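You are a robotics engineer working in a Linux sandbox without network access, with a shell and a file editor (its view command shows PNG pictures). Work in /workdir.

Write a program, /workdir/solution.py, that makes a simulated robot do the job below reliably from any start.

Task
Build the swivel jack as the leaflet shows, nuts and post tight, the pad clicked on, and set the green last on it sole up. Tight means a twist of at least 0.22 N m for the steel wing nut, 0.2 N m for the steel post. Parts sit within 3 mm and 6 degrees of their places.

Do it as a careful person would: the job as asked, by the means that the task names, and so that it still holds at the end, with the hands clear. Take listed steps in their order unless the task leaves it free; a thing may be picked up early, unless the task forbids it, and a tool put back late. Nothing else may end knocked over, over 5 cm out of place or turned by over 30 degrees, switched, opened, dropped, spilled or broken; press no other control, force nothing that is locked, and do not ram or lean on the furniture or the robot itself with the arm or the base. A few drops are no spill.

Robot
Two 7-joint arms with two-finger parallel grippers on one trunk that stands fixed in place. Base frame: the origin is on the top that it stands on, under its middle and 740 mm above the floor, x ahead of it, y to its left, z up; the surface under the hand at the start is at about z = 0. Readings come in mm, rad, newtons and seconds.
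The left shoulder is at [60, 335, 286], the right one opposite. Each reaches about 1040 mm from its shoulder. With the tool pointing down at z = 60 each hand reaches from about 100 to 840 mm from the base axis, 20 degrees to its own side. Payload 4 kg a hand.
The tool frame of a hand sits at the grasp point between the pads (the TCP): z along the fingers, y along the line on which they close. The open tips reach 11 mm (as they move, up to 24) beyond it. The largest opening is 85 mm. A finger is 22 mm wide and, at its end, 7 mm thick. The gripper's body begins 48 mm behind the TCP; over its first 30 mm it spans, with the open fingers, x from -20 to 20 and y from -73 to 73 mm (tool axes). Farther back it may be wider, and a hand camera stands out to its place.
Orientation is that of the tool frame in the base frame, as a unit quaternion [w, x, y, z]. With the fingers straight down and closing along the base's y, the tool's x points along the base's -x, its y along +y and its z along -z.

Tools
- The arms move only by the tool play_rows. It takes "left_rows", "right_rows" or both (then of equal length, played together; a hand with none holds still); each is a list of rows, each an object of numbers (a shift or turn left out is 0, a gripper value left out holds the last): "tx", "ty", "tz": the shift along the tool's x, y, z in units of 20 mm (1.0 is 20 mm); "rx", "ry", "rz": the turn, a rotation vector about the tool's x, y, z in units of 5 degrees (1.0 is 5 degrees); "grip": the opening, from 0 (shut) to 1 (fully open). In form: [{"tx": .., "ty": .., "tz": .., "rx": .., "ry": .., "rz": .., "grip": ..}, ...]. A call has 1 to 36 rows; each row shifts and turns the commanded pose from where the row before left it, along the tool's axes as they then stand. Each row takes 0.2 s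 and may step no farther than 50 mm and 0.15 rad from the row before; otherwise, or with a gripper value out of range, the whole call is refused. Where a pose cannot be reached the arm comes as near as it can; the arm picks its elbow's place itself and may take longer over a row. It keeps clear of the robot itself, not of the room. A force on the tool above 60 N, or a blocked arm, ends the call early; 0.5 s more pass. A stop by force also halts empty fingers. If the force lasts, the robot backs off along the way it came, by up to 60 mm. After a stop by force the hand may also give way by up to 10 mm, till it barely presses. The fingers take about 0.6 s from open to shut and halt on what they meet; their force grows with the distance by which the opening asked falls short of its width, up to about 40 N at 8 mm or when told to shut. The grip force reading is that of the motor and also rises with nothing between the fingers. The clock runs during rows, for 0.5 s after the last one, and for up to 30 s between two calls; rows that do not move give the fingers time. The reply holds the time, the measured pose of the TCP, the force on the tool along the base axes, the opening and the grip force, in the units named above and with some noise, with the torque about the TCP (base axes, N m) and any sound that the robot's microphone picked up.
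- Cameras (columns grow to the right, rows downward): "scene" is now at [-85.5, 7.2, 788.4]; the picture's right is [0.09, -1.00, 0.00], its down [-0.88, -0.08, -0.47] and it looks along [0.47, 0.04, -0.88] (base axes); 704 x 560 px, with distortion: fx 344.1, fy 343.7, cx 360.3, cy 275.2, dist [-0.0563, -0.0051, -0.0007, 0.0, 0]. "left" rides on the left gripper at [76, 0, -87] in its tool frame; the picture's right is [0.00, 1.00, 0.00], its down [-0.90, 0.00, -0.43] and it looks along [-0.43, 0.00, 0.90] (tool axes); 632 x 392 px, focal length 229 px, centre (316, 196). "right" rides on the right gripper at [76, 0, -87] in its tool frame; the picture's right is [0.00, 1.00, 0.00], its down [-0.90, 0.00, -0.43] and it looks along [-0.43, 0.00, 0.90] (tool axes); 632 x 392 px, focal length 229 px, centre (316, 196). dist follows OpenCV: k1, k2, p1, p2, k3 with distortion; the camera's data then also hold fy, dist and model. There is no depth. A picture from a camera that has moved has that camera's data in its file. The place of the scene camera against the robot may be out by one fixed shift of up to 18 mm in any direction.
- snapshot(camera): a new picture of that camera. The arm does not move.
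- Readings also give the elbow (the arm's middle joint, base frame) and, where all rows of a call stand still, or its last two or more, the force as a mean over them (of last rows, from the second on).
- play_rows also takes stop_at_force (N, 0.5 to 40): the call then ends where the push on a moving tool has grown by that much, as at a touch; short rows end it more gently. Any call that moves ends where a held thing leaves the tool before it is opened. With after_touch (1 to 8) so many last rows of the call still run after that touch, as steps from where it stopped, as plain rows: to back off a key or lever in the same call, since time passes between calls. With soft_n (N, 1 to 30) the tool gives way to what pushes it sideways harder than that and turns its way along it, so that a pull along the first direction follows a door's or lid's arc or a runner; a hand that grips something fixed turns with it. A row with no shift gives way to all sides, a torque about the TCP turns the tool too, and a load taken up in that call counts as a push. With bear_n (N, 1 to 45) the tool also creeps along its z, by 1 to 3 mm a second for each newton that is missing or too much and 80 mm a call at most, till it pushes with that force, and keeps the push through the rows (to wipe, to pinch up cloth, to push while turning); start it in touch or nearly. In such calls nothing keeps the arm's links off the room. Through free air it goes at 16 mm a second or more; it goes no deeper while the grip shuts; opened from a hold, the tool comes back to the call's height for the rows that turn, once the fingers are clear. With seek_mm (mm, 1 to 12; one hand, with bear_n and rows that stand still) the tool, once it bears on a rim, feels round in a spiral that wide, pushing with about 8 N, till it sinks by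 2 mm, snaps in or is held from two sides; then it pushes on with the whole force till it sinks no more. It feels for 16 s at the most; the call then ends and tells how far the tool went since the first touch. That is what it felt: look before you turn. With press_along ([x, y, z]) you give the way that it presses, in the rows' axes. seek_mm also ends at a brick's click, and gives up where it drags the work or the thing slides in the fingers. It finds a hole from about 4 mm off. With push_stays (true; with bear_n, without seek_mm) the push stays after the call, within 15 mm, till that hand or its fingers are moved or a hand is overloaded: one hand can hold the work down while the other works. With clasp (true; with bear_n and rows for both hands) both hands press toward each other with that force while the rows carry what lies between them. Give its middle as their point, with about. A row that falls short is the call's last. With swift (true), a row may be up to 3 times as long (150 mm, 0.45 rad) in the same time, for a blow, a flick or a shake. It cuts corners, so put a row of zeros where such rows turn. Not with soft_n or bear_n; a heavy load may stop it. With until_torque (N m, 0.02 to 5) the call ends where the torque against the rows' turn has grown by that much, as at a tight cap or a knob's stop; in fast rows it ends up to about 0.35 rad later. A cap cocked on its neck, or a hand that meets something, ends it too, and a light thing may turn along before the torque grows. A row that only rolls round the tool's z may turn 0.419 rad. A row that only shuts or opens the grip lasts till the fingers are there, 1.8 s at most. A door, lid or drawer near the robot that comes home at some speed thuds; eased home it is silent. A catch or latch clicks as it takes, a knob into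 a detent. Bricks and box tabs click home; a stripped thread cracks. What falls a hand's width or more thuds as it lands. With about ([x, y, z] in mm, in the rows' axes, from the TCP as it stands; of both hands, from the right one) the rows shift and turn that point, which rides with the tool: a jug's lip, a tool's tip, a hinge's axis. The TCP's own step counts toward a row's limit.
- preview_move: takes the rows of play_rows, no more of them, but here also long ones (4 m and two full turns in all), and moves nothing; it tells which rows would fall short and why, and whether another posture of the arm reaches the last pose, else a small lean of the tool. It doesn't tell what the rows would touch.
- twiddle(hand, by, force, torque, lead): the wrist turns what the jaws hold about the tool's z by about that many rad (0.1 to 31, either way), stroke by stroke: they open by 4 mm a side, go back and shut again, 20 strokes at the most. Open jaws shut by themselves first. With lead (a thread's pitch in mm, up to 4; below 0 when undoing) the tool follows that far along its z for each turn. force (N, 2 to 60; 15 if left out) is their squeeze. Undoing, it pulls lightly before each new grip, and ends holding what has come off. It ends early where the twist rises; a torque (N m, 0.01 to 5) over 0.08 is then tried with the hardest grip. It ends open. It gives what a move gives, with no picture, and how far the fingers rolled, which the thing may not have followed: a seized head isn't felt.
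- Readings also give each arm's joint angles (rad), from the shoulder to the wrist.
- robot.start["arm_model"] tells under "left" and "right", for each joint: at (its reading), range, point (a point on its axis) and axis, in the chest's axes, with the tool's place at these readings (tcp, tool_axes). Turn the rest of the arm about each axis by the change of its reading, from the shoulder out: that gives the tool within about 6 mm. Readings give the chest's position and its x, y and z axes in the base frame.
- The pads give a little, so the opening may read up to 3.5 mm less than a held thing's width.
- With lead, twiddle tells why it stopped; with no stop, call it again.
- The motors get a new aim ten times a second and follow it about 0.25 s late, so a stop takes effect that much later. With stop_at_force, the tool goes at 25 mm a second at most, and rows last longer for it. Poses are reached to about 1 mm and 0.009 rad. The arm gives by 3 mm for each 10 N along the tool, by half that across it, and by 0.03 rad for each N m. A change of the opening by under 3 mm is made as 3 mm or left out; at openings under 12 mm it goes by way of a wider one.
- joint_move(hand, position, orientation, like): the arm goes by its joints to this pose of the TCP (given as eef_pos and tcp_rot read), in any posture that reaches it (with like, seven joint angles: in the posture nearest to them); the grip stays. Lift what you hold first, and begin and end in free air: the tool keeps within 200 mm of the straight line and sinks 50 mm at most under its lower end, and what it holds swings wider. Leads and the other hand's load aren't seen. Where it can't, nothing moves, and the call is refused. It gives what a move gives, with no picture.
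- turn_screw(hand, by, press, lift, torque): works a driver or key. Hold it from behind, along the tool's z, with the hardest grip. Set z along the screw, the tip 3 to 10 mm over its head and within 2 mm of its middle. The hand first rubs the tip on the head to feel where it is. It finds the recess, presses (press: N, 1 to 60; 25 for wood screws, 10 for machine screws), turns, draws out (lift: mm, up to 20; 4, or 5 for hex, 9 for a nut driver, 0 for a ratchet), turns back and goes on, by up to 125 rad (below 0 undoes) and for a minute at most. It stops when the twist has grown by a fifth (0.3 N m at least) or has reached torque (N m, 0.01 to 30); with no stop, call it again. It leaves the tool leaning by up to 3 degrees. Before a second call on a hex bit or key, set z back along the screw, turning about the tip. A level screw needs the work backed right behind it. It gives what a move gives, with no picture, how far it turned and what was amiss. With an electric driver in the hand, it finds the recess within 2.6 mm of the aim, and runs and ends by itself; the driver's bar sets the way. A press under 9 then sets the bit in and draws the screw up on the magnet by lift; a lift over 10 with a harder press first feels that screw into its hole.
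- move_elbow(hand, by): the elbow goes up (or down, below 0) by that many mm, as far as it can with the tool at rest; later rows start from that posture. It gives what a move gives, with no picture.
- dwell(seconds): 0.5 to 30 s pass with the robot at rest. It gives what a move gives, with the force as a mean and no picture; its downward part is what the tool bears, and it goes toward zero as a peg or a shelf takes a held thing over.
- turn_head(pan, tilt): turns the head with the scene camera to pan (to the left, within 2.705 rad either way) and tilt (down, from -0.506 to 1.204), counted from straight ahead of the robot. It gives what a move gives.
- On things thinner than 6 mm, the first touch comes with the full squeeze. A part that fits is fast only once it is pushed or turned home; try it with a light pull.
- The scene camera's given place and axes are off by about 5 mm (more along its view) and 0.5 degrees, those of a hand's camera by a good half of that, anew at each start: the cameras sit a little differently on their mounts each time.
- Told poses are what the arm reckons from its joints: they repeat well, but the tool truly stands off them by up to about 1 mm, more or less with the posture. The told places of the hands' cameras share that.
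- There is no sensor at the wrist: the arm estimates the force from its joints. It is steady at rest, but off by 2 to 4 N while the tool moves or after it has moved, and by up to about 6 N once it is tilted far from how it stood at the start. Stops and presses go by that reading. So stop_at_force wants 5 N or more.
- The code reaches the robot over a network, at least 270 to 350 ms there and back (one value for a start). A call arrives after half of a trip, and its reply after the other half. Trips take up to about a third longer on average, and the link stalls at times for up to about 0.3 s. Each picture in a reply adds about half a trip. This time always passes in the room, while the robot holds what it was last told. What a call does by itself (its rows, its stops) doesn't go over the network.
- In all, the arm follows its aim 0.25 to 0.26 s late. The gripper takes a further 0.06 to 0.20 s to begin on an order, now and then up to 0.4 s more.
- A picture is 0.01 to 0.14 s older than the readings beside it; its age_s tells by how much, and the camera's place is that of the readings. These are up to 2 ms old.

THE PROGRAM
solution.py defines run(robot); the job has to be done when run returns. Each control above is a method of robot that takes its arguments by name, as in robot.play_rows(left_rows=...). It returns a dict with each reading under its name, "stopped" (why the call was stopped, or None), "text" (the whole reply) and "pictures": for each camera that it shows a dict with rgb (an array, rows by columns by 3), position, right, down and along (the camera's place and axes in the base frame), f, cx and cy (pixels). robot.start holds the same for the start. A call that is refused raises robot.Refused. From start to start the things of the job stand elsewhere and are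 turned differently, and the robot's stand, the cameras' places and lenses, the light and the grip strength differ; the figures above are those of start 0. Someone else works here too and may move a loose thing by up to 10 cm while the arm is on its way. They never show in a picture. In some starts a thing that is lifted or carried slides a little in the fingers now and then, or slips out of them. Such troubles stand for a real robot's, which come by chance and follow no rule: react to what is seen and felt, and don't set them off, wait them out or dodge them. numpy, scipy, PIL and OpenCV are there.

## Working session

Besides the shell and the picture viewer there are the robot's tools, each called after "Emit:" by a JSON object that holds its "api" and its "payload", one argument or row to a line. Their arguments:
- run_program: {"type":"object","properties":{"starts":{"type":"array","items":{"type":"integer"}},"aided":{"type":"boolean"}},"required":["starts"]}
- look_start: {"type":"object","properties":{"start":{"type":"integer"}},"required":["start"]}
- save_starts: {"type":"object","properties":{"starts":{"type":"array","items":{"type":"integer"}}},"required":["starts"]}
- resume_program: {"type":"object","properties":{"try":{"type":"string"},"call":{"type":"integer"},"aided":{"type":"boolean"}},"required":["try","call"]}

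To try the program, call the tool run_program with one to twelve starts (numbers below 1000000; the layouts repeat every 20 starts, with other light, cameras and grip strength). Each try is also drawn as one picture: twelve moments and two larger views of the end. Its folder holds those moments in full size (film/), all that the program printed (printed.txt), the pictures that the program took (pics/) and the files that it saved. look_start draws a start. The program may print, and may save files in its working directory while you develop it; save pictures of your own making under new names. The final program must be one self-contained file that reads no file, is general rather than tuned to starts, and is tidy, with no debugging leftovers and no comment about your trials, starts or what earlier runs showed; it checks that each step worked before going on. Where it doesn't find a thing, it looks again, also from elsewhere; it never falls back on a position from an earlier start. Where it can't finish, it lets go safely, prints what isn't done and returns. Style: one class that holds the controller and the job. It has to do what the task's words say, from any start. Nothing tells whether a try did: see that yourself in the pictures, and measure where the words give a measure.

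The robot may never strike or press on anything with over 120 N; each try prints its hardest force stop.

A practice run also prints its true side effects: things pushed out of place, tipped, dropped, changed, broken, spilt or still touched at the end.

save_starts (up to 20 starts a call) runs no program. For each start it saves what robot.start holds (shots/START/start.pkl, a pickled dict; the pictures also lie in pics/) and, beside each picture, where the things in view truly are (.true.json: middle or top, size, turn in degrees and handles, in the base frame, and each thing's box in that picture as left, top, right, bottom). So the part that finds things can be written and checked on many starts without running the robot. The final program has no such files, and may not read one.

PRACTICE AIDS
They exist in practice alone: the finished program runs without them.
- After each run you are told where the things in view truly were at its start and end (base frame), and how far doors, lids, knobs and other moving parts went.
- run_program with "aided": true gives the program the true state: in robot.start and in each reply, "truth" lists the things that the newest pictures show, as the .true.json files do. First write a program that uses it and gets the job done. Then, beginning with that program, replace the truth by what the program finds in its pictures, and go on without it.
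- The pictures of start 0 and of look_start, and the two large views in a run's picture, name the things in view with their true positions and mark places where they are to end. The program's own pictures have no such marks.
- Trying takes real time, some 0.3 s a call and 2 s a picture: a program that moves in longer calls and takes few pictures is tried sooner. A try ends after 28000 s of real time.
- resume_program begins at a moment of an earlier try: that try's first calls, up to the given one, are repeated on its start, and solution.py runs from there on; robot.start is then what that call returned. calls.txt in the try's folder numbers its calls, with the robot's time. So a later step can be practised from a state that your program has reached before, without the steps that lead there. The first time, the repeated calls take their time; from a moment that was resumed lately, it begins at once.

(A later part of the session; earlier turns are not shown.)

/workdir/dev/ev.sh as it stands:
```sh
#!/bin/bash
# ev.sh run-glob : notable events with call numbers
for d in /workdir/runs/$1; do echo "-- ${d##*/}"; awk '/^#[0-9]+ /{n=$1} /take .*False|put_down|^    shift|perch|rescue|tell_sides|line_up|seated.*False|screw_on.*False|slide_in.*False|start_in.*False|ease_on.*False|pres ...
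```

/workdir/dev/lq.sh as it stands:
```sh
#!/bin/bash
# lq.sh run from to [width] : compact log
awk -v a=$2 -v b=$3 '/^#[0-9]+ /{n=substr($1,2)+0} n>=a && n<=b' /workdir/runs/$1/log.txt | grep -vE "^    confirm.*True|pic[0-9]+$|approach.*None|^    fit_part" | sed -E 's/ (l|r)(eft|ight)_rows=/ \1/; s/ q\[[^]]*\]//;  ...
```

Emit:
{"api": "run_program", "payload": {
  "starts": [80,81,82,83,84,85,86,87,88,89],
  "aided": true
}}

```text
start 80: the program ran to its end; ended at 1421 s after 700 calls; force stops 0; side effects: none; picture: runs/030_start80/film.png
truly, at the start (base frame, mm): spindle foot middle [253.0, 258.0, 40.0], turned -90.0 degrees; steel washer middle [223.0, 435.0, 22.0], turned -90.0 degrees; steel washer middle [273.0, 435.0, 22.0], turned -90.0 degrees; index block middle [284.0, 389.0, 25.0], turned 85.0 degrees; brass bearing ring middle [174.0, -301.0, 16.0], turned -48.0 degrees; swivel arm middle [398.0, 169.0, 63.0], turned 105.0 degrees; black collar middle [276.0, -253.0, 16.0], turned 170.0 degrees; brass last pin middle [438.0, -127.0, 33.0], turned -90.0 degrees; red index pin middle [484.0, -180.0, 26.0], turned 165.0 degrees; long toe sleeve middle [491.0, -234.0, 29.0], turned 31.0 degrees; yellow spacer middle [233.0, -118.0, 17.0], turned -162.0 degrees; yellow spacer middle [334.0, -100.0, 17.0], turned -7.0 degrees; toe saddle middle [447.0, -74.0, 23.0], turned -14.0 degrees; green last middle [441.0, 410.0, 66.0], turned 121.0 degrees; steel wing nut middle [184.0, -101.0, 21.0], turned 176.0 degrees; steel wing nut middle [342.0, -334.0, 21.0], turned -126.0 degrees
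truly, at the end (base frame, mm): spindle foot middle [251.0, 133.0, 52.0], turned -90.0 degrees; steel washer middle [304.0, 133.0, 36.0], turned -90.0 degrees; steel washer middle [199.0, 134.0, 36.0], turned -90.0 degrees; index block middle [251.0, 45.0, 37.0], turned 90.0 degrees; brass bearing ring middle [251.0, 133.0, 46.0], turned -93.0 degrees; swivel arm middle [251.0, 65.0, 101.0], turned -90.0 degrees; black collar middle [251.0, 133.0, 68.0], turned 168.0 degrees; brass last pin middle [251.0, 133.0, 107.0], turned -91.0 degrees; red index pin middle [251.0, 45.0, 60.0], turned 167.0 degrees; long toe sleeve middle [251.0, -7.0, 93.0], turned 23.0 degrees; green last middle [250.0, 67.0, 154.0], turned -91.0 degrees; steel wing nut middle [304.0, 133.0, 48.0], turned 116.0 degrees; steel wing nut middle [198.0, 133.0, 48.0], turned 104.0 degrees; steel post middle [251.0, 133.0, 86.0], turned 0.0 degrees; far heel margin middle [342.0, -823.0, 186.0], turned to 74.5 degrees (shut 0.0, open 80.0); near heel margin middle [283.0, -823.0, 186.0], turned to 77.1 degrees (shut 0.0, open 80.0)
truly, parts that move: far heel margin turns from 0 (shut) to 80 (open) degrees: 74.5 at the start, 74.5 to 74.5 on the way, 74.5 at the end; near heel margin turns from 0 (shut) to 80 (open) degrees: 77.1 at the start, 77.1 to 77.1 on the way, 77.1 at the end
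The jack is built and the last sits on it.

start 81: the program ran to its end; ended at 1452 s after 681 calls; force stops 0; side effects: none; picture: runs/030_start81/film.png
truly, at the start (base frame, mm): spindle foot middle [253.0, 408.0, 40.0], turned -90.0 degrees; steel washer middle [223.0, 585.0, 22.0], turned -90.0 degrees; steel washer middle [273.0, 585.0, 22.0], turned -90.0 degrees; index block middle [191.0, 535.0, 25.0], turned 109.0 degrees; brass bearing ring middle [189.0, -191.0, 16.0], turned 155.0 degrees; swivel arm middle [415.0, 213.0, 63.0], turned 93.0 degrees; black collar middle [171.0, -39.0, 16.0], turned -178.0 degrees; brass last pin middle [438.0, 23.0, 33.0], turned -90.0 degrees; red index pin middle [384.0, -153.0, 21.0], turned 61.0 degrees; long toe sleeve middle [404.0, -23.0, 41.0], turned 28.0 degrees; yellow spacer middle [253.0, -52.0, 17.0], turned -32.0 degrees; yellow spacer middle [20.0, 110.0, 5.0], turned -37.0 degrees; toe saddle middle [416.0, -83.0, 23.0], turned 39.0 degrees; green last middle [469.0, 516.0, 66.0], turned -14.0 degrees; steel wing nut middle [288.0, -167.0, 21.0], turned 27.0 degrees; steel wing nut middle [309.0, -3.0, 21.0], turned -1.0 degrees
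truly, at the end (base frame, mm): spindle foot middle [250.0, 283.0, 52.0], turned -90.0 degrees; steel washer middle [304.0, 283.0, 36.0], turned -90.0 degrees; steel washer middle [197.0, 283.0, 36.0], turned -115.0 degrees; index block middle [251.0, 195.0, 37.0], turned 90.0 degrees; brass bearing ring middle [250.0, 283.0, 46.0], turned 37.0 degrees; swivel arm middle [251.0, 215.0, 101.0], turned -90.0 degrees; black collar middle [251.0, 283.0, 68.0], turned -179.0 degrees; brass last pin middle [250.0, 283.0, 107.0], turned -149.0 degrees; red index pin middle [251.0, 195.0, 60.0], turned 101.0 degrees; long toe sleeve middle [251.0, 143.0, 93.0], turned 25.0 degrees; green last middle [249.0, 218.0, 154.0], turned -90.0 degrees; steel wing nut middle [304.0, 283.0, 48.0], turned 42.0 degrees; steel wing nut middle [198.0, 283.0, 48.0], turned -1.0 degrees; steel post middle [250.0, 283.0, 86.0], turned 18.0 degrees; far heel margin middle [342.0, -673.0, 186.0], turned to 74.5 degrees (shut 0.0, open 80.0); near heel margin middle [283.0, -673.0, 186.0], turned to 77.1 degrees (shut 0.0, open 80.0)
truly, parts that move: far heel margin turns from 0 (shut) to 80 (open) degrees: 74.5 at the start, 74.5 to 74.5 on the way, 74.5 at the end; near heel margin turns from 0 (shut) to 80 (open) degrees: 77.1 at the start, 77.1 to 77.1 on the way, 77.1 at the end
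The jack is built and the last sits on it.

start 82: the program ran to its end; ended at 1297 s after 659 calls; force stops 0; side effects: none; picture: runs/030_start82/film.png
truly, at the start (base frame, mm): spindle foot middle [303.0, 308.0, 40.0], turned -90.0 degrees; steel washer middle [273.0, 485.0, 22.0], turned -90.0 degrees; steel washer middle [323.0, 485.0, 22.0], turned -90.0 degrees; index block middle [353.0, 411.0, 25.0], turned 78.0 degrees; brass bearing ring middle [140.0, -190.0, 4.0], turned 14.0 degrees; swivel arm middle [414.0, 97.0, 63.0], turned -88.0 degrees; black collar middle [366.0, -189.0, 16.0], turned 121.0 degrees; brass last pin middle [488.0, -77.0, 33.0], turned -90.0 degrees; red index pin middle [492.0, -191.0, 21.0], turned -62.0 degrees; long toe sleeve middle [481.0, -36.0, 41.0], turned 68.0 degrees; yellow spacer middle [167.0, 37.0, 5.0], turned -38.0 degrees; yellow spacer middle [211.0, -114.0, 12.0], turned -67.0 degrees; toe saddle middle [432.0, -296.0, 23.0], turned -80.0 degrees; green last middle [459.0, 377.0, 66.0], turned -90.0 degrees; steel wing nut middle [326.0, -71.0, 20.0], turned 73.0 degrees; steel wing nut middle [283.0, -163.0, 20.0], turned 56.0 degrees
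truly, at the end (base frame, mm): spindle foot middle [302.0, 183.0, 52.0], turned -90.0 degrees; steel washer middle [248.0, 183.0, 36.0], turned -90.0 degrees; steel washer middle [355.0, 183.0, 36.0], turned -90.0 degrees; index block middle [301.0, 95.0, 37.0], turned -90.0 degrees; brass bearing ring middle [301.0, 183.0, 46.0], turned 15.0 degrees; swivel arm middle [302.0, 116.0, 101.0], turned -90.0 degrees; black collar middle [302.0, 183.0, 68.0], turned 120.0 degrees; brass last pin middle [302.0, 183.0, 107.0], turned -91.0 degrees; red index pin middle [302.0, 95.0, 60.0], turned -53.0 degrees; long toe sleeve middle [302.0, 43.0, 93.0], turned 69.0 degrees; yellow spacer middle [302.0, 43.0, 127.0], turned -39.0 degrees; green last middle [301.0, 118.0, 154.0], turned -90.0 degrees; steel wing nut middle [248.0, 183.0, 48.0], turned 119.0 degrees; steel wing nut middle [354.0, 183.0, 48.0], turned 125.0 degrees; steel post middle [302.0, 183.0, 86.0], turned 41.0 degrees; near heel margin middle [333.0, -773.0, 186.0], turned to 77.1 degrees (shut 0.0, open 80.0)
truly, parts that move: near heel margin turns from 0 (shut) to 80 (open) degrees: 77.1 at the start, 77.1 to 77.1 on the way, 77.1 at the end
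The jack is built and the last sits on it.

start 83: the program ran to its end; ended at 1355 s after 692 calls; force stops 0; side effects: none; picture: runs/030_start83/film.png
truly, at the start (base frame, mm): spindle foot middle [303.0, 308.0, 40.0], turned -90.0 degrees; steel washer middle [273.0, 485.0, 22.0], turned -90.0 degrees; steel washer middle [323.0, 485.0, 22.0], turned -90.0 degrees; index block middle [203.0, 499.0, 22.0], turned -42.0 degrees; brass bearing ring middle [125.0, -200.0, 4.0], turned -74.0 degrees; swivel arm middle [433.0, 155.0, 63.0], turned 77.0 degrees; black collar middle [384.0, -256.0, 16.0], turned 90.0 degrees; brass last pin middle [488.0, -77.0, 33.0], turned -90.0 degrees; red index pin middle [519.0, -160.0, 21.0], turned 169.0 degrees; long toe sleeve middle [472.0, -351.0, 10.0], turned 176.0 degrees; yellow spacer middle [387.0, -183.0, 17.0], turned 138.0 degrees; yellow spacer middle [112.0, 39.0, 5.0], turned -146.0 degrees; toe saddle middle [502.0, -245.0, 23.0], turned -29.0 degrees; green last middle [502.0, 475.0, 66.0], turned -54.0 degrees; steel wing nut middle [230.0, -98.0, 21.0], turned 16.0 degrees; steel wing nut middle [238.0, -157.0, 21.0], turned 98.0 degrees
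truly, at the end (base frame, mm): spindle foot middle [300.0, 182.0, 52.0], turned -90.0 degrees; steel washer middle [248.0, 183.0, 36.0], turned -90.0 degrees; steel washer middle [354.0, 183.0, 36.0], turned -90.0 degrees; index block middle [300.0, 95.0, 37.0], turned -90.0 degrees; brass bearing ring middle [300.0, 182.0, 46.0], turned -74.0 degrees; swivel arm middle [300.0, 115.0, 101.0], turned -90.0 degrees; black collar middle [301.0, 183.0, 68.0], turned 90.0 degrees; brass last pin middle [301.0, 183.0, 107.0], turned -91.0 degrees; red index pin middle [300.0, 95.0, 60.0], turned 64.0 degrees; long toe sleeve middle [300.0, 43.0, 93.0], turned -128.0 degrees; yellow spacer middle [300.0, 43.0, 127.0], turned 137.0 degrees; yellow spacer middle [300.0, 43.0, 137.0], turned -176.0 degrees; green last middle [301.0, 118.0, 154.0], turned -89.0 degrees; steel wing nut middle [354.0, 183.0, 48.0], turned 131.0 degrees; steel wing nut middle [248.0, 183.0, 48.0], turned 117.0 degrees; steel post middle [300.0, 182.0, 86.0], turned -75.0 degrees
The jack is built and the last sits on it.

start 84: the program ran to its end; ended at 1580 s after 778 calls; force stops 0; side effects: none; picture: runs/030_start84/film.png
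truly, at the start (base frame, mm): spindle foot middle [253.0, 358.0, 40.0], turned -90.0 degrees; steel washer middle [223.0, 535.0, 22.0], turned -90.0 degrees; steel washer middle [273.0, 535.0, 22.0], turned -90.0 degrees; index block middle [185.0, 457.0, 25.0], turned 72.0 degrees; brass bearing ring middle [73.0, -210.0, 4.0], turned -42.0 degrees; swivel arm middle [416.0, 91.0, 63.0], turned 121.0 degrees; black collar middle [273.0, -222.0, 16.0], turned -90.0 degrees; brass last pin middle [438.0, -27.0, 33.0], turned -90.0 degrees; red index pin middle [483.0, -160.0, 15.0], turned 86.0 degrees; long toe sleeve middle [530.0, -80.0, 10.0], turned -91.0 degrees; yellow spacer middle [130.0, -112.0, 5.0], turned 125.0 degrees; yellow spacer middle [157.0, -28.0, 11.0], turned -140.0 degrees; toe saddle middle [348.0, -81.0, 23.0], turned -138.0 degrees; green last middle [409.0, 427.0, 66.0], turned -90.0 degrees; steel wing nut middle [228.0, -29.0, 20.0], turned -39.0 degrees; steel wing nut middle [274.0, -86.0, 20.0], turned 166.0 degrees
truly, at the end (base frame, mm): spindle foot middle [252.0, 234.0, 52.0], turned -90.0 degrees; steel washer middle [304.0, 233.0, 36.0], turned -90.0 degrees; steel washer middle [198.0, 234.0, 36.0], turned -172.0 degrees; index block middle [251.0, 145.0, 37.0], turned -90.0 degrees; brass bearing ring middle [252.0, 233.0, 46.0], turned -72.0 degrees; swivel arm middle [252.0, 166.0, 101.0], turned -90.0 degrees; black collar middle [251.0, 234.0, 68.0], turned -91.0 degrees; brass last pin middle [252.0, 234.0, 107.0], turned -90.0 degrees; red index pin middle [251.0, 145.0, 60.0], turned 49.0 degrees; long toe sleeve middle [251.0, 93.0, 93.0], turned -67.0 degrees; green last middle [252.0, 170.0, 154.0], turned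 -90.0 degrees; steel wing nut middle [304.0, 233.0, 48.0], turned -43.0 degrees; steel wing nut middle [198.0, 233.0, 48.0], turned -119.0 degrees; steel post middle [252.0, 234.0, 86.0], turned 134.0 degrees; far heel margin middle [342.0, -723.0, 186.0], turned to 74.5 degrees (shut 0.0, open 80.0); near heel margin middle [283.0, -723.0, 186.0], turned to 77.1 degrees (shut 0.0, open 80.0)
truly, parts that move: far heel margin turns from 0 (shut) to 80 (open) degrees: 74.5 at the start, 74.5 to 74.5 on the way, 74.5 at the end; near heel margin turns from 0 (shut) to 80 (open) degrees: 77.1 at the start, 77.1 to 77.1 on the way, 77.1 at the end
The jack is built and the last sits on it.

start 85: the program ran to its end; ended at 1474 s after 728 calls; force stops 0; side effects: none; picture: runs/030_start85/film.png
truly, at the start (base frame, mm): spindle foot middle [253.0, 358.0, 40.0], turned -90.0 degrees; steel washer middle [223.0, 535.0, 22.0], turned -90.0 degrees; steel washer middle [273.0, 535.0, 22.0], turned -90.0 degrees; index block middle [202.0, 483.0, 25.0], turned -77.0 degrees; brass bearing ring middle [223.0, -224.0, 16.0], turned -76.0 degrees; swivel arm middle [412.0, 219.0, 63.0], turned -71.0 degrees; black collar middle [128.0, -82.0, 4.0], turned -153.0 degrees; brass last pin middle [438.0, -27.0, 33.0], turned -90.0 degrees; red index pin middle [395.0, 27.0, 21.0], turned 122.0 degrees; long toe sleeve middle [407.0, 80.0, 41.0], turned -92.0 degrees; yellow spacer middle [292.0, -224.0, 17.0], turned -34.0 degrees; yellow spacer middle [251.0, -4.0, 17.0], turned 40.0 degrees; toe saddle middle [441.0, -272.0, 16.0], turned -171.0 degrees; green last middle [406.0, 499.0, 66.0], turned 100.0 degrees; steel wing nut middle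 [132.0, 22.0, 9.0], turned 178.0 degrees; steel wing nut middle [206.0, -60.0, 21.0], turned 149.0 degrees
truly, at the end (base frame, mm): spindle foot middle [251.0, 233.0, 52.0], turned -90.0 degrees; steel washer middle [198.0, 233.0, 36.0], turned -90.0 degrees; steel washer middle [304.0, 233.0, 36.0], turned -93.0 degrees; index block middle [251.0, 145.0, 37.0], turned -90.0 degrees; brass bearing ring middle [251.0, 233.0, 46.0], turned -106.0 degrees; swivel arm middle [250.0, 166.0, 101.0], turned -90.0 degrees; black collar middle [251.0, 233.0, 68.0], turned -152.0 degrees; brass last pin middle [251.0, 233.0, 107.0], turned -86.0 degrees; red index pin middle [251.0, 146.0, 60.0], turned 79.0 degrees; long toe sleeve middle [250.0, 94.0, 93.0], turned -96.0 degrees; green last middle [249.0, 168.0, 154.0], turned -91.0 degrees; steel wing nut middle [304.0, 233.0, 48.0], turned -113.0 degrees; steel wing nut middle [198.0, 233.0, 48.0], turned -117.0 degrees; steel post middle [251.0, 233.0, 86.0], turned -133.0 degrees; far heel margin middle [342.0, -723.0, 186.0], turned to 74.5 degrees (shut 0.0, open 80.0); near heel margin middle [283.0, -723.0, 186.0], turned to 77.1 degrees (shut 0.0, open 80.0)
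truly, parts that move: far heel margin turns from 0 (shut) to 80 (open) degrees: 74.5 at the start, 74.5 to 74.5 on the way, 74.5 at the end; near heel margin turns from 0 (shut) to 80 (open) degrees: 77.1 at the start, 77.1 to 77.1 on the way, 77.1 at the end
The jack is built and the last sits on it.

start 86: the program ran to its end; ended at 1508 s after 726 calls; force stops 0; side effects: none; picture: runs/030_start86/film.png
truly, at the start (base frame, mm): spindle foot middle [303.0, 308.0, 40.0], turned -90.0 degrees; steel washer middle [273.0, 485.0, 22.0], turned -90.0 degrees; steel washer middle [323.0, 485.0, 22.0], turned -90.0 degrees; index block middle [452.0, 281.0, 25.0], turned -102.0 degrees; brass bearing ring middle [119.0, -194.0, 4.0], turned 24.0 degrees; swivel arm middle [428.0, 133.0, 63.0], turned -99.0 degrees; black collar middle [334.0, -95.0, 16.0], turned 119.0 degrees; brass last pin middle [488.0, -77.0, 33.0], turned -90.0 degrees; red index pin middle [461.0, -268.0, 21.0], turned 82.0 degrees; long toe sleeve middle [419.0, -166.0, 41.0], turned -69.0 degrees; yellow spacer middle [273.0, -94.0, 17.0], turned 101.0 degrees; yellow spacer middle [107.0, 37.0, 5.0], turned 67.0 degrees; toe saddle middle [436.0, -87.0, 23.0], turned -27.0 degrees; green last middle [518.0, 469.0, 66.0], turned 81.0 degrees; steel wing nut middle [200.0, 21.0, 9.0], turned -45.0 degrees; steel wing nut middle [339.0, -274.0, 21.0], turned -58.0 degrees
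truly, at the end (base frame, mm): spindle foot middle [302.0, 183.0, 52.0], turned -90.0 degrees; steel washer middle [249.0, 183.0, 36.0], turned -79.0 degrees; steel washer middle [354.0, 183.0, 36.0], turned -91.0 degrees; index block middle [302.0, 95.0, 37.0], turned -90.0 degrees; brass bearing ring middle [302.0, 183.0, 46.0], turned 22.0 degrees; swivel arm middle [302.0, 116.0, 101.0], turned -90.0 degrees; black collar middle [301.0, 183.0, 68.0], turned 118.0 degrees; brass last pin middle [303.0, 183.0, 107.0], turned -92.0 degrees; red index pin middle [302.0, 95.0, 60.0], turned 59.0 degrees; long toe sleeve middle [302.0, 43.0, 93.0], turned -68.0 degrees; green last middle [302.0, 117.0, 154.0], turned -90.0 degrees; steel wing nut middle [249.0, 183.0, 48.0], turned 113.0 degrees; steel wing nut middle [355.0, 183.0, 48.0], turned -51.0 degrees; steel post middle [302.0, 183.0, 86.0], turned -102.0 degrees; near heel margin middle [334.0, -773.0, 186.0], turned to 77.1 degrees (shut 0.0, open 80.0); far heel margin middle [392.0, -773.0, 186.0], turned to 74.5 degrees (shut 0.0, open 80.0)
truly, parts that move: near heel margin turns from 0 (shut) to 80 (open) degrees: 77.1 at the start, 77.1 to 77.1 on the way, 77.1 at the end; far heel margin turns from 0 (shut) to 80 (open) degrees: 74.5 at the start, 74.5 to 74.5 on the way, 74.5 at the end
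The jack is built and the last sits on it.

start 87: the program ran to its end; ended at 1472 s after 711 calls; force stops 0; side effects: none; picture: runs/030_start87/film.png
truly, at the start (base frame, mm): spindle foot middle [303.0, 308.0, 40.0], turned -90.0 degrees; steel washer middle [273.0, 485.0, 22.0], turned -90.0 degrees; steel washer middle [323.0, 485.0, 22.0], turned -90.0 degrees; index block middle [294.0, 551.0, 20.0], turned -111.0 degrees; brass bearing ring middle [219.0, -253.0, 16.0], turned -170.0 degrees; swivel arm middle [472.0, 150.0, 63.0], turned -97.0 degrees; black collar middle [339.0, -246.0, 16.0], turned 148.0 degrees; brass last pin middle [488.0, -77.0, 33.0], turned -90.0 degrees; red index pin middle [415.0, 4.0, 21.0], turned 166.0 degrees; long toe sleeve middle [430.0, -115.0, 41.0], turned -136.0 degrees; yellow spacer middle [344.0, -39.0, 17.0], turned -4.0 degrees; yellow spacer middle [204.0, -63.0, 5.0], turned -145.0 degrees; toe saddle middle [486.0, -265.0, 23.0], turned -35.0 degrees; green last middle [424.0, 480.0, 66.0], turned 93.0 degrees; steel wing nut middle [156.0, -126.0, 8.0], turned -112.0 degrees; steel wing nut middle [265.0, -58.0, 20.0], turned 36.0 degrees
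truly, at the end (base frame, mm): spindle foot middle [302.0, 183.0, 52.0], turned -90.0 degrees; steel washer middle [354.0, 183.0, 36.0], turned -90.0 degrees; steel washer middle [248.0, 183.0, 36.0], turned -96.0 degrees; index block middle [302.0, 95.0, 37.0], turned -90.0 degrees; brass bearing ring middle [302.0, 182.0, 46.0], turned -171.0 degrees; swivel arm middle [302.0, 115.0, 101.0], turned -90.0 degrees; black collar middle [302.0, 182.0, 68.0], turned 148.0 degrees; brass last pin middle [302.0, 182.0, 107.0], turned -90.0 degrees; red index pin middle [302.0, 95.0, 60.0], turned -99.0 degrees; long toe sleeve middle [302.0, 43.0, 93.0], turned -134.0 degrees; green last middle [301.0, 117.0, 154.0], turned -89.0 degrees; steel wing nut middle [354.0, 183.0, 48.0], turned 130.0 degrees; steel wing nut middle [248.0, 183.0, 48.0], turned 121.0 degrees; steel post middle [302.0, 183.0, 86.0], turned 26.0 degrees; near heel margin middle [333.0, -773.0, 186.0], turned to 77.1 degrees (shut 0.0, open 80.0); far heel margin middle [392.0, -773.0, 186.0], turned to 74.5 degrees (shut 0.0, open 80.0)
truly, parts that move: near heel margin turns from 0 (shut) to 80 (open) degrees: 77.1 at the start, 77.1 to 77.1 on the way, 77.1 at the end; far heel margin turns from 0 (shut) to 80 (open) degrees: 74.5 at the start, 74.5 to 74.5 on the way, 74.5 at the end
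The jack is built and the last sits on it.

start 88: the program ran to its end; ended at 1261 s after 614 calls; force stops 0; side effects: none; picture: runs/030_start88/film.png
truly, at the start (base frame, mm): spindle foot middle [253.0, 308.0, 40.0], turned -90.0 degrees; steel washer middle [223.0, 485.0, 22.0], turned -90.0 degrees; steel washer middle [273.0, 485.0, 22.0], turned -90.0 degrees; index block middle [176.0, 440.0, 25.0], turned 102.0 degrees; brass bearing ring middle [15.0, -203.0, 4.0], turned 137.0 degrees; swivel arm middle [420.0, 179.0, 63.0], turned 116.0 degrees; black collar middle [158.0, -75.0, 11.0], turned -78.0 degrees; brass last pin middle [438.0, -77.0, 33.0], turned -90.0 degrees; red index pin middle [371.0, 24.0, 21.0], turned -78.0 degrees; long toe sleeve middle [420.0, -290.0, 41.0], turned -41.0 degrees; yellow spacer middle [254.0, -301.0, 17.0], turned -91.0 degrees; yellow spacer middle [294.0, -176.0, 17.0], turned 151.0 degrees; toe saddle middle [473.0, -221.0, 23.0], turned 16.0 degrees; green last middle [453.0, 507.0, 66.0], turned 62.0 degrees; steel wing nut middle [123.0, -11.0, 9.0], turned 61.0 degrees; steel wing nut middle [185.0, -150.0, 21.0], turned -175.0 degrees
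truly, at the end (base frame, mm): spindle foot middle [251.0, 184.0, 52.0], turned -90.0 degrees; index block middle [252.0, 95.0, 37.0], turned 90.0 degrees; swivel arm middle [252.0, 116.0, 101.0], turned -90.0 degrees; black collar middle [251.0, 183.0, 68.0], turned -76.0 degrees; brass last pin middle [438.0, -77.0, 33.0], turned -90.0 degrees; red index pin middle [252.0, 95.0, 60.0], turned -57.0 degrees; long toe sleeve middle [420.0, -290.0, 41.0], turned -41.0 degrees; yellow spacer middle [254.0, -301.0, 17.0], turned -91.0 degrees; yellow spacer middle [294.0, -176.0, 17.0], turned 151.0 degrees; toe saddle middle [473.0, -221.0, 23.0], turned 16.0 degrees; green last middle [452.0, 507.0, 66.0], turned 62.0 degrees; steel wing nut middle [304.0, 183.0, 48.0], turned 130.0 degrees; steel wing nut middle [198.0, 183.0, 48.0], turned -121.0 degrees; steel post middle [304.0, -57.0, 26.0], turned 76.0 degrees; rubber toe pad middle [360.0, -224.0, 18.0], turned 149.0 degrees; far heel margin middle [342.0, -773.0, 186.0], turned to 74.5 degrees (shut 0.0, open 80.0)
truly, parts that move: far heel margin turns from 0 (shut) to 80 (open) degrees: 74.5 at the start, 74.5 to 74.5 on the way, 74.5 at the end
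Stopped because the post could not be picked up. Not fitted: last, saddle, pad, spacer, brass pin, sleeve, post.

start 89: the program ran to its end; ended at 2259 s after 1015 calls; force stops 0; side effects: none; picture: runs/030_start89/film.png
truly, at the start (base frame, mm): spindle foot middle [253.0, 258.0, 40.0], turned -90.0 degrees; steel washer middle [223.0, 435.0, 22.0], turned -90.0 degrees; steel washer middle [273.0, 435.0, 22.0], turned -90.0 degrees; index block middle [246.0, 476.0, 25.0], turned 83.0 degrees; brass bearing ring middle [177.0, -299.0, 16.0], turned -169.0 degrees; swivel arm middle [405.0, 150.0, 63.0], turned -98.0 degrees; black collar middle [98.0, -205.0, 4.0], turned -60.0 degrees; brass last pin middle [438.0, -127.0, 33.0], turned -90.0 degrees; red index pin middle [465.0, -225.0, 21.0], turned 45.0 degrees; long toe sleeve middle [440.0, -82.0, 41.0], turned 67.0 degrees; yellow spacer middle [178.0, -113.0, 17.0], turned -95.0 degrees; yellow spacer middle [161.0, -211.0, 13.0], turned 103.0 degrees; toe saddle middle [444.0, -312.0, 23.0], turned -56.0 degrees; green last middle [456.0, 440.0, 66.0], turned 134.0 degrees; steel wing nut middle [313.0, -310.0, 21.0], turned -155.0 degrees; steel wing nut middle [279.0, -247.0, 21.0], turned -169.0 degrees
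truly, at the end (base frame, mm): spindle foot middle [250.0, 133.0, 52.0], turned -90.0 degrees; index block middle [251.0, 45.0, 37.0], turned 90.0 degrees; swivel arm middle [251.0, 66.0, 101.0], turned -90.0 degrees; black collar middle [250.0, 133.0, 68.0], turned -60.0 degrees; brass last pin middle [438.0, -127.0, 33.0], turned -90.0 degrees; red index pin middle [251.0, 45.0, 60.0], turned 79.0 degrees; long toe sleeve middle [440.0, -82.0, 41.0], turned 67.0 degrees; yellow spacer middle [178.0, -113.0, 17.0], turned -95.0 degrees; yellow spacer middle [160.0, -212.0, 12.0], turned 101.0 degrees; toe saddle middle [444.0, -312.0, 23.0], turned -56.0 degrees; green last middle [456.0, 440.0, 66.0], turned 134.0 degrees; steel wing nut middle [304.0, 133.0, 48.0], turned -140.0 degrees; steel wing nut middle [198.0, 133.0, 48.0], turned -126.0 degrees; steel post middle [250.0, 133.0, 86.0], turned 110.0 degrees; rubber toe pad middle [358.0, -249.0, 18.0], turned 17.0 degrees; far heel margin middle [342.0, -823.0, 186.0], turned to 74.5 degrees (shut 0.0, open 80.0)
truly, parts that move: far heel margin turns from 0 (shut) to 80 (open) degrees: 74.5 at the start, 74.5 to 74.5 on the way, 74.5 at the end
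Stopped because the brass pin could not be picked up. Not fitted: last, saddle, pad, spacer, brass pin, sleeve.
```

```bash
cd /workdir; dev/ev.sh '030_*' | cut -c1-1500; grep "=====" runs/030_start88/log.txt | tail -2;  grep "=====" runs/030_start89/log.txt | tail -3
```

```text
-- 030_start80
#441 DROP; #443 take <post s0.08> -> False ; 
-- 030_start81
#337 DROP; #339 take <bearing ring s0.57> -> False ; #372 ease_on right -> False ; #378 ease_on right -> False ; #384 ease_on right -> False ; 
-- 030_start82
#352 seek; 
-- 030_start83

-- 030_start84
#250 take <wing nut s0.40> -> False ; #610 seek; 
-- 030_start85
#52REFUSED joint_move it found no way there; nothing moved; #265 put_down left ; #265 shift <wing nut s0.38> ; 
-- 030_start86
#155 DROP thud; #173 put_down left ; #173 shift <wing nut s0.54> ; 
-- 030_start87
#37 tell_sides left <index block s0.11> ; #45 take <index block s0.23> -> False ; 
-- 030_start88
#265 put_down left ; #265 shift <wing nut s0.34> ; #612 raise RuntimeError(f"the {name} could not be picked up"); #612RuntimeError: the post could not be picked up; 
-- 030_start89
#251 DROP; #494 rescue left <post s0.47> -> False ; #499 put_down left ; #1010 raise RuntimeError(f"the {name} could not be picked up"); #1010RuntimeError: the brass pin could not be picked up; 
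===== fit_part collar done at call 432 t 891.1
===== fit_part index pin done at call 460 t 935.5
===== fit_part collar done at call 436 t 916.0
===== fit_part index pin done at call 477 t 995.1
===== fit_part post done at call 572 t 1197.6
```

```bash
cd /workdir && dev/lq.sh 030_start88 460 500 200; echo; dev/lq.sh 030_start89 572 640 200
```

```text
 refit_bed [-0.1 ] yaw-0.04 sup0.55 True
 refit index pin [-0. 0.1 0. ] sup0.42
 seated <index pin [251.6 95.3 34.1 -90.2] s0.52> left [251.7 95.2 34. -90.1] -> True 
 lock_arm <index pin [251.6 95.3 34.1 -90.2] s0.52> left [251.8 95.2 33.6 -165.1] -> True 
===== fit_part index pin done at call 460 t 935.5
#462 t942 l18 p[335.6,640.9,290.6] F[0.4,-0.1,-0.3] Mz-0.18 w0.0 
#464 t948 r18 p[427.2,-319.1,90.5] F[0.7,-1.0,1.0] Mz-0.06 w85.3 
#467 t954 r18 p[416.9,-309.1,109.7] F[2.7,-1.3,1.4] Mz0.01 w85.3 
#470 t960 r18 p[427.3,-318.1,91.2] F[0.7,-1.1,0.5] Mz-0.2 w85.3 
#472 t968 r18 p[334.3,-640.0,290.4] F[1.7,-2.2,1.6] Mz-0.01 w85.3 
#474 t974 l22 p[362.1,-295.5,112.0] F[-0.2,0.0,0.6] Mz-0.05 w85.3 
 confirm <post [428.4 -314.8 24.9 -114.8 23.1 114.8] s0.22> . -> False by [0. 0. 0.]
 spot -> None <post [423.2 -285.7 12.2 -3.3] s0.36>
#477 t983 l22 p[336.5,639.1,289.7] F[-0.2,0.6,-0.1] Mz-0.06 w85.3 
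#479 t989 r23 p[423.5,-285.0,103.3] F[1.2,-2.1,0.7] Mz0.01 w85.3 
#482 t994 r16 p[440.3,-312.6,110.1] F[2.6,-0.4,0.3] Mz-0.17 w85.3 
#485 t999 r16 p[423.1,-285.5,103.3] F[2.2,-1.4,-0.2] Mz0.0 w85.3 
#487 t1005 r14 p[411.9,-327.5,121.7] F[1.5,-0.5,0.2] Mz-0.14 w85.3 
 confirm <post [450.4 -306.1 24.6 108.9 31.6 -108.9] s0.28> . -> False by [0. 0. 0.]
 spot -> None <post [400.3 -276.7 24.9 70. 68.8 -70. ] s0.31>
#490 t1013 r7 p[395.6,-320.5,122.3] F[1.6,-0.9,-0.4] Mz-0.08 w85.3 
 confirm <post [400.3 -276.7 24.9 70. 68.8 -70. ] s0.31> . -> False by [0. 0. 0.]
 spot -> None <post [422.4 -300.1 12.2 1.5] s0.23>
#493 t1018 r7 p[423.2,-300.0,103.5] F[0.0,-1.3,0.8] Mz-0.09 w85.3 
#496 t1023 r15 p[440.2,-306.0,110.6] F[1.5,-1.3,-0.1] Mz-0.15 w85.3 
#499 t1028 r16 p[423.1,-300.0,102.9] F[1.0,-1.3,0.6] Mz-0.07 w85.3 

 refit_bed [0.2 0.2 0. ] yaw-0.03 sup0.56 True
 refit post [-0.4 0.2 -0. ] sup0.41
 seated <post [250.1 133.3 71.9 136.8] s0.55> right [250.3 132.9 71.9 136.8] -> True 
===== fit_part post done at call 572 t 1197.6
#574 t1232 r24 p[337.7,-639.5,289.9] F[0.4,1.9,-0.8] Mz-0.05 w34.0 
#576 t1239 l25 p[151.2,-219.9,88.8] F[0.3,-0.3,-0.5] Mz-0.1 w84.8 
 confirm <brass pin [155.1 -242.4 5. -72.3 67.3 72.3] s0.00> . -> False by [0. 0. 0.]
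#579 t1248 l35 p[429.1,744.0,331.6] F[-1.1,0.6,-0.3] Mz-0.13 w84.8 
#580 t1254 joint_move hand=left p[428.0,743.9,329.1] F[-1.2,0.1,0.3] Mz-0.18 w84.8 
 untwist left 2.30 -> True 
#582 t1258 l10 p[334.5,639.0,290.9] F[0.2,0.1,0.6] Mz0.03 w84.8 
#584 t1262 r14 p[173.5,-202.0,170.4] F[1.9,2.2,-0.6] Mz-0.16 w85.3 
#587 t1264 r6 p[180.8,-221.2,169.6] F[-0.8,2.1,-0.3] Mz-0.2 w85.3 
#590 t1268 r1 p[180.0,-222.3,170.6] F[0.3,2.4,-0.6] Mz-0.15 w85.3 
#593 t1272 r6 p[130.3,-219.7,169.4] F[1.5,1.5,0.3] Mz-0.16 w85.3 
#596 t1277 r16 p[223.6,-189.7,155.9] F[1.4,1.1,0.6] Mz-0.16 w85.3 
#599 t1281 r11 p[136.9,-36.9,169.7] F[0.2,1.3,-0.5] Mz-0.27 w85.3 
#602 t1287 r17 p[129.4,-435.1,169.9] F[-1.3,2.8,-0.3] Mz-0.05 w85.3 
#605 t1293 r21 p[222.5,10.4,155.2] F[-1.3,2.1,1.8] Mz-0.03 w85.3 
#608 t1299 r12 p[256.6,-416.8,171.3] F[-0.6,3.2,-1.2] Mz-0.26 w85.3 
#611 t1303 r9 p[373.6,-284.0,156.3] F[-3.4,1.3,-1.7] Mz-0.23 w85.3 
#614 t1308 r12 p[372.0,11.4,156.0] F[0.2,0.9,1.0] Mz-0.19 w85.3 
 spot -> None <brass pin [156.6 -227.3 4.3 -40.1 61.6 69.8] s0.19>
#617 t1316 r25 p[168.6,-189.7,104.1] F[0.9,2.6,1.5] Mz0.04 w85.3 
 confirm <brass pin [156.6 -227.3 4.3 -40.1 61.6 69.8] s0.19> . -> False by [0. 0. 0.]
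#620 t1320 r13 p[181.0,-191.0,169.8] F[0.8,1.9,0.9] Mz-0.21 w85.3 
#623 t1325 r14 p[151.8,-197.9,171.8] F[0.3,1.5,-0.8] Mz-0.17 w85.3 
#626 t1328 r8 p[188.5,-208.5,170.9] F[-0.3,2.4,-0.3] Mz-0.05 w85.3 
#629 t1332 r6 p[130.0,-218.9,169.5] F[2.3,1.5,0.3] Mz-0.23 w85.3 
#632 t1337 r16 p[222.7,-188.7,156.1] F[-0.7,2.6,-0.1] Mz-0.13 w85.3 
#635 t1341 r11 p[137.0,-37.7,169.7] F[0.9,1.1,-0.6] Mz-0.34 w85.3 
#638 t1345 r11 p[222.5,10.7,156.0] F[0.7,1.1,0.8] Mz-0.22 w85.3 
```

```bash
cd /workdir && grep -nE "spot ->" runs/030_start88/log.txt | head -12 | sed -E 's/  +/ /g' | cut -c1-1300; echo; grep -nE "confirm <(sleeve|post)" runs/030_start88/log.txt | head -12 | sed -E 's/  +/ /g' | cut -c1-200; echo;  grep -nE "spot ->" runs/030_start89/log.txt | sed -E 's/  +/ /g' | cut -c1-1300; cat dev/dw.py dev/survey_check.py
```

```text
585: confirm <post [ 428.4 -314.8 24.9 -114.8 23.1 114.8] s0.22> . -> True by [ 1.1 3.2 24.9]
594: confirm <post [ 428.4 -314.8 24.9 -114.8 23.1 114.8] s0.22> . -> False by [0. 0. 0.]
602: confirm <post [ 450.4 -306.1 24.6 108.9 31.6 -108.9] s0.28> . -> True by [ 27.1 -20.4 12.4]
611: confirm <post [ 450.4 -306.1 24.6 108.9 31.6 -108.9] s0.28> . -> False by [0. 0. 0.]
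619: confirm <post [ 400.3 -276.7 24.9 70. 68.8 -70. ] s0.31> . -> False by [0. 0. 0.]
626: confirm <post [ 449.2 -298.6 24.9 103.8 38.2 -103.8] s0.24> . -> True by [26.8 1.5 12.8]
635: confirm <post [ 449.2 -298.6 24.9 103.8 38.2 -103.8] s0.24> . -> False by [0. 0. 0.]
642: confirm <post [ 435.8 -303.7 12.2 -0. 0. -4.4] s0.19> . -> True by [ 27.5 -11.7 -0. ]
646: confirm <post [ 440.9 -306.9 18.4 -11.6 -26.9 -5.9] s0.16> . -> True by [ 5.1 -3.2 6.2]
651: confirm <post [ 440.9 -306.9 18.4 -11.6 -26.9 -5.9] s0.16> . -> False by [0. 0. 0.]
660: confirm <post [ 432.2 -305.4 12.2 -0. 0. 0.7] s0.18> . -> True by [ 11.7 -20.5 0. ]
665: confirm <post [ 446.1 -297.1 24.9 105.6 36. -105.6] s0.22> . -> True by [13.9 8.3 12.8]

import sys,glob,json,pickle,time;sys.path.append('/workdir/dev')
import os; os.chdir('/workdir')
_s=''.join(open(_f).read() for _f in sorted(glob.glob('/workdir/src/[a-k]_*.py'))); open('/tmp/all.py','w').write(_s); exec(compile(_s,'/tmp/all.py','exec'))
import cam
np.set_printoptions(suppress=True,precision=2,linewidth=200)
def mkview(p):
    c=cam.load(p); R=np.column_stack([c['right'],c['down'],c['along']]); R=Rotation.from_matrix(R).as_matrix()
    v=Record(name=p,rgb=c['rgb'],T=pose(c['position'],R),f=c['f'],centre=np.array([c['cx']-.5,c['cy']-.5])); v.told=v.T.copy()
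    v.tones=cv2.GaussianBlur(np.sqrt(c['rgb'].astype('f4')/255),(0,0),.6)
    free=np.ones(c['rgb'].shape[:2],np.uint8)
    cv2.fillPoly(free,[np.array([[0,392],[0,380],[85,302],[150,285],[212,225],[250,225],[250,270],[228,310],[228,345],[405,345],[405,310],[385,270],[385,225],[430,225],[490,285],[550,300],[632,370],[632,392]])],0)
    v.free=free>0
    return v
def views(run,cam_): return [mkview(f[:-4]) for f in sorted(glob.glob(f'runs/{run}/pics/*_{cam_}.png'))]
def asc(v): return dict(position=v.T[:3,3],right=v.T[:3,0],down=v.T[:3,1],along=v.T[:3,2],f=v.f,cx=v.centre[0]+.5,cy=v.centre[1]+.5,rgb=v.rgb)
def overlay(v,items,size=300,others=(),pad=1.25,text=None):
    shape,T=items[0]; px,_=project(v,apply(T,shape.corners)); c=(px.min(0)+px.max(0))/2; S=size/(min(700,np.ptp(px,axis=0).max()*pad)+6)
    M=np.array([[S,0,size/2-S*c[0]],[0,S,size/2-S*c[1]]]); im=cv2.warpAffine(v.rgb[:,:,::-1],M,(size,size),flags=cv2.INTER_CUBIC)
    for shape,T in items:
        for p in project(v,apply(T,shape.points[visible_edges(shape,T,v,others)]))[0]:
            q=(p*S+M[:,2]); cv2.circle(im,tuple((q*16).astype(int)),12,(255,0,255),-1,cv2.LINE_AA,4)
    cv2.putText(im,text or getattr(v,'name','').split('/')[-1],(2,10),0,.35,(0,255,255),1)
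    return im
def sheet(ims,cols,out='view/a.png'):
    h=max(i.shape[0] for i in ims); w=max(i.shape[1] for i in ims); M=np.zeros((-(-len(ims)//cols)*h,cols*w,3),'u1')
    for k,i in enumerate(ims): M[k//cols*h:k//cols*h+i.shape[0],k%cols*w:k%cols*w+i.shape[1]]=i
    cv2.imwrite(out,M)
def rv(T): return np.r_[T[:3,3],np.degrees(Rotation.from_matrix(T[:3,:3]).as_rotvec())]
def truth(n):
    T={}
    for f in glob.glob(f'shots/{n%20}/pics/*.true.json'):
        for x in json.load(open(f))['things']: T[(x['name'],tuple(x['centre']))]=x
    return list(T.values())
def truebed(n):
    p=[t for t in truth(n) if t['name']=='brass last pin'][0]['centre']; return pose((p[0]-186.9,p[1]+189.9,14),(0,0,-90))
def near(V,P,n,dmax=300):
    out=[(np.linalg.norm(v.T[:3,3]-P),i) for i,v in enumerate(V) if unhidden(v,P+box((-12,12),(-12,12),(0,)),()).all()]
    return [V[i] for d,i in sorted(out)[:n] if d<dmax]
exec(open('/workdir/dev/harness.py').read())
NAMES={'spindle foot':'spindle foot','steel washer':'washer','index block':'index block','brass bearing ring':'bearing ring','swivel arm':'swivel arm','black collar':'collar','brass last pin':'brass pin','red index pin':'index pin','long toe sleeve':'sleeve','yellow spacer':'spacer','toe saddle':'saddle','green last':'last','steel wing nut':'wing nut','steel post':'post','rubber toe pad':'pad'}
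def rdir(run): return glob.glob(f'/workdir/runs/{run}*')[0] if '_start' not in run else '/workdir/runs/'+run
def replay(run,call=None):
    """controller in the saved state at or before `call`, and all views of the run by call number"""
    d=rdir(run); R=pickle.load(open(d+'/replies.pkl','rb')); J=JackBuilder(Record(start=R[0]))
    ns=sorted(int(f.split('_')[-1][:-4]) for f in glob.glob(d+'/state_*.pkl')); base=ns[-1]-len(R)+1
    n=ns[0] if call is None else max([k for k in ns if k<=call] or ns[:1]); restore(J,pickle.load(open(f'{d}/state_{n}.pkl','rb')))
    snaps=[i for i,r in enumerate(R) if isinstance(r,dict) and i and r.get('name','snapshot' if r.get('pictures') else '')=='snapshot']
    files=sorted(glob.glob(d+'/pics/*.png'))[-len(snaps):] if snaps else []; V={}
    for i,r in enumerate(R):
        if isinstance(r,dict) and 'left_eef_pos' in r: J.reading=r
        if i in snaps:
            f=files[snaps.index(i)]; h=f.split('_')[-1][:-4]; c=dict(r['pictures'][h]); c['rgb']=cam.load(f[:-4])['rgb']; v=J.view_of(h,c); v.rgb=c['rgb']; v.name=f'#{i+base} {h}'; v.hand=h; v.tool=J.tool(h) if h in HANDS else None; v.reading=J.reading; V[i+base]=v
    return J,V
def compare(J,n):
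    out=[]
    for t in truth(n):
        if t['name'] not in NAMES: continue
        c=[(np.linalg.norm(apply(x.T,x.shape.middle)-t['centre']),x) for x in J.things if x.name==NAMES[t['name']]]
        if not c: out.append(f"{t['name']} MISSING {t['centre']}"); continue
        d,x=min(c,key=lambda a:a[0]); tl=tilt_of(x.T)
        if d>2.5 or abs(tl-t['tilt'])>5 or x.score<.25: out.append(f"{x.name} d{d:.1f} tilt {tl:.0f}/{t['tilt']} s{x.score:.2f}")
    return out
def load(run,n):
    R=pickle.load(open(rdir(run)+'/replies.pkl','rb')); J=JackBuilder(Record(start=R[0])); restore(J,pickle.load(open(rdir(run)+f'/state_{n}.pkl','rb')))
    J.reading=[r for r in R[:n+1] if isinstance(r,dict) and 'left_eef_pos' in r][-1]; J.aimed={h:J.tool(h) for h in HANDS}; return J
exec(open('/workdir/dev/dw.py').read())
for d in sorted(sum((glob.glob(f'/workdir/runs/{p}') for p in sys.argv[1:]),[])):
    run=d.split('/')[-1]; n=int(run.split('start')[1]); end=min(int(f.split('_')[-1][:-4]) for f in glob.glob(d+'/state_*.pkl'))
    J,V=replay(run); old=compare(J,n); J.things=[J.bed]; t=time.time()
    J.spot(J.missing(),[v for k,v in V.items() if k<=end][:10])
    print(run,f'{time.time()-t:.0f}s\n  was',old,'\n  now',compare(J,n),flush=True)
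```

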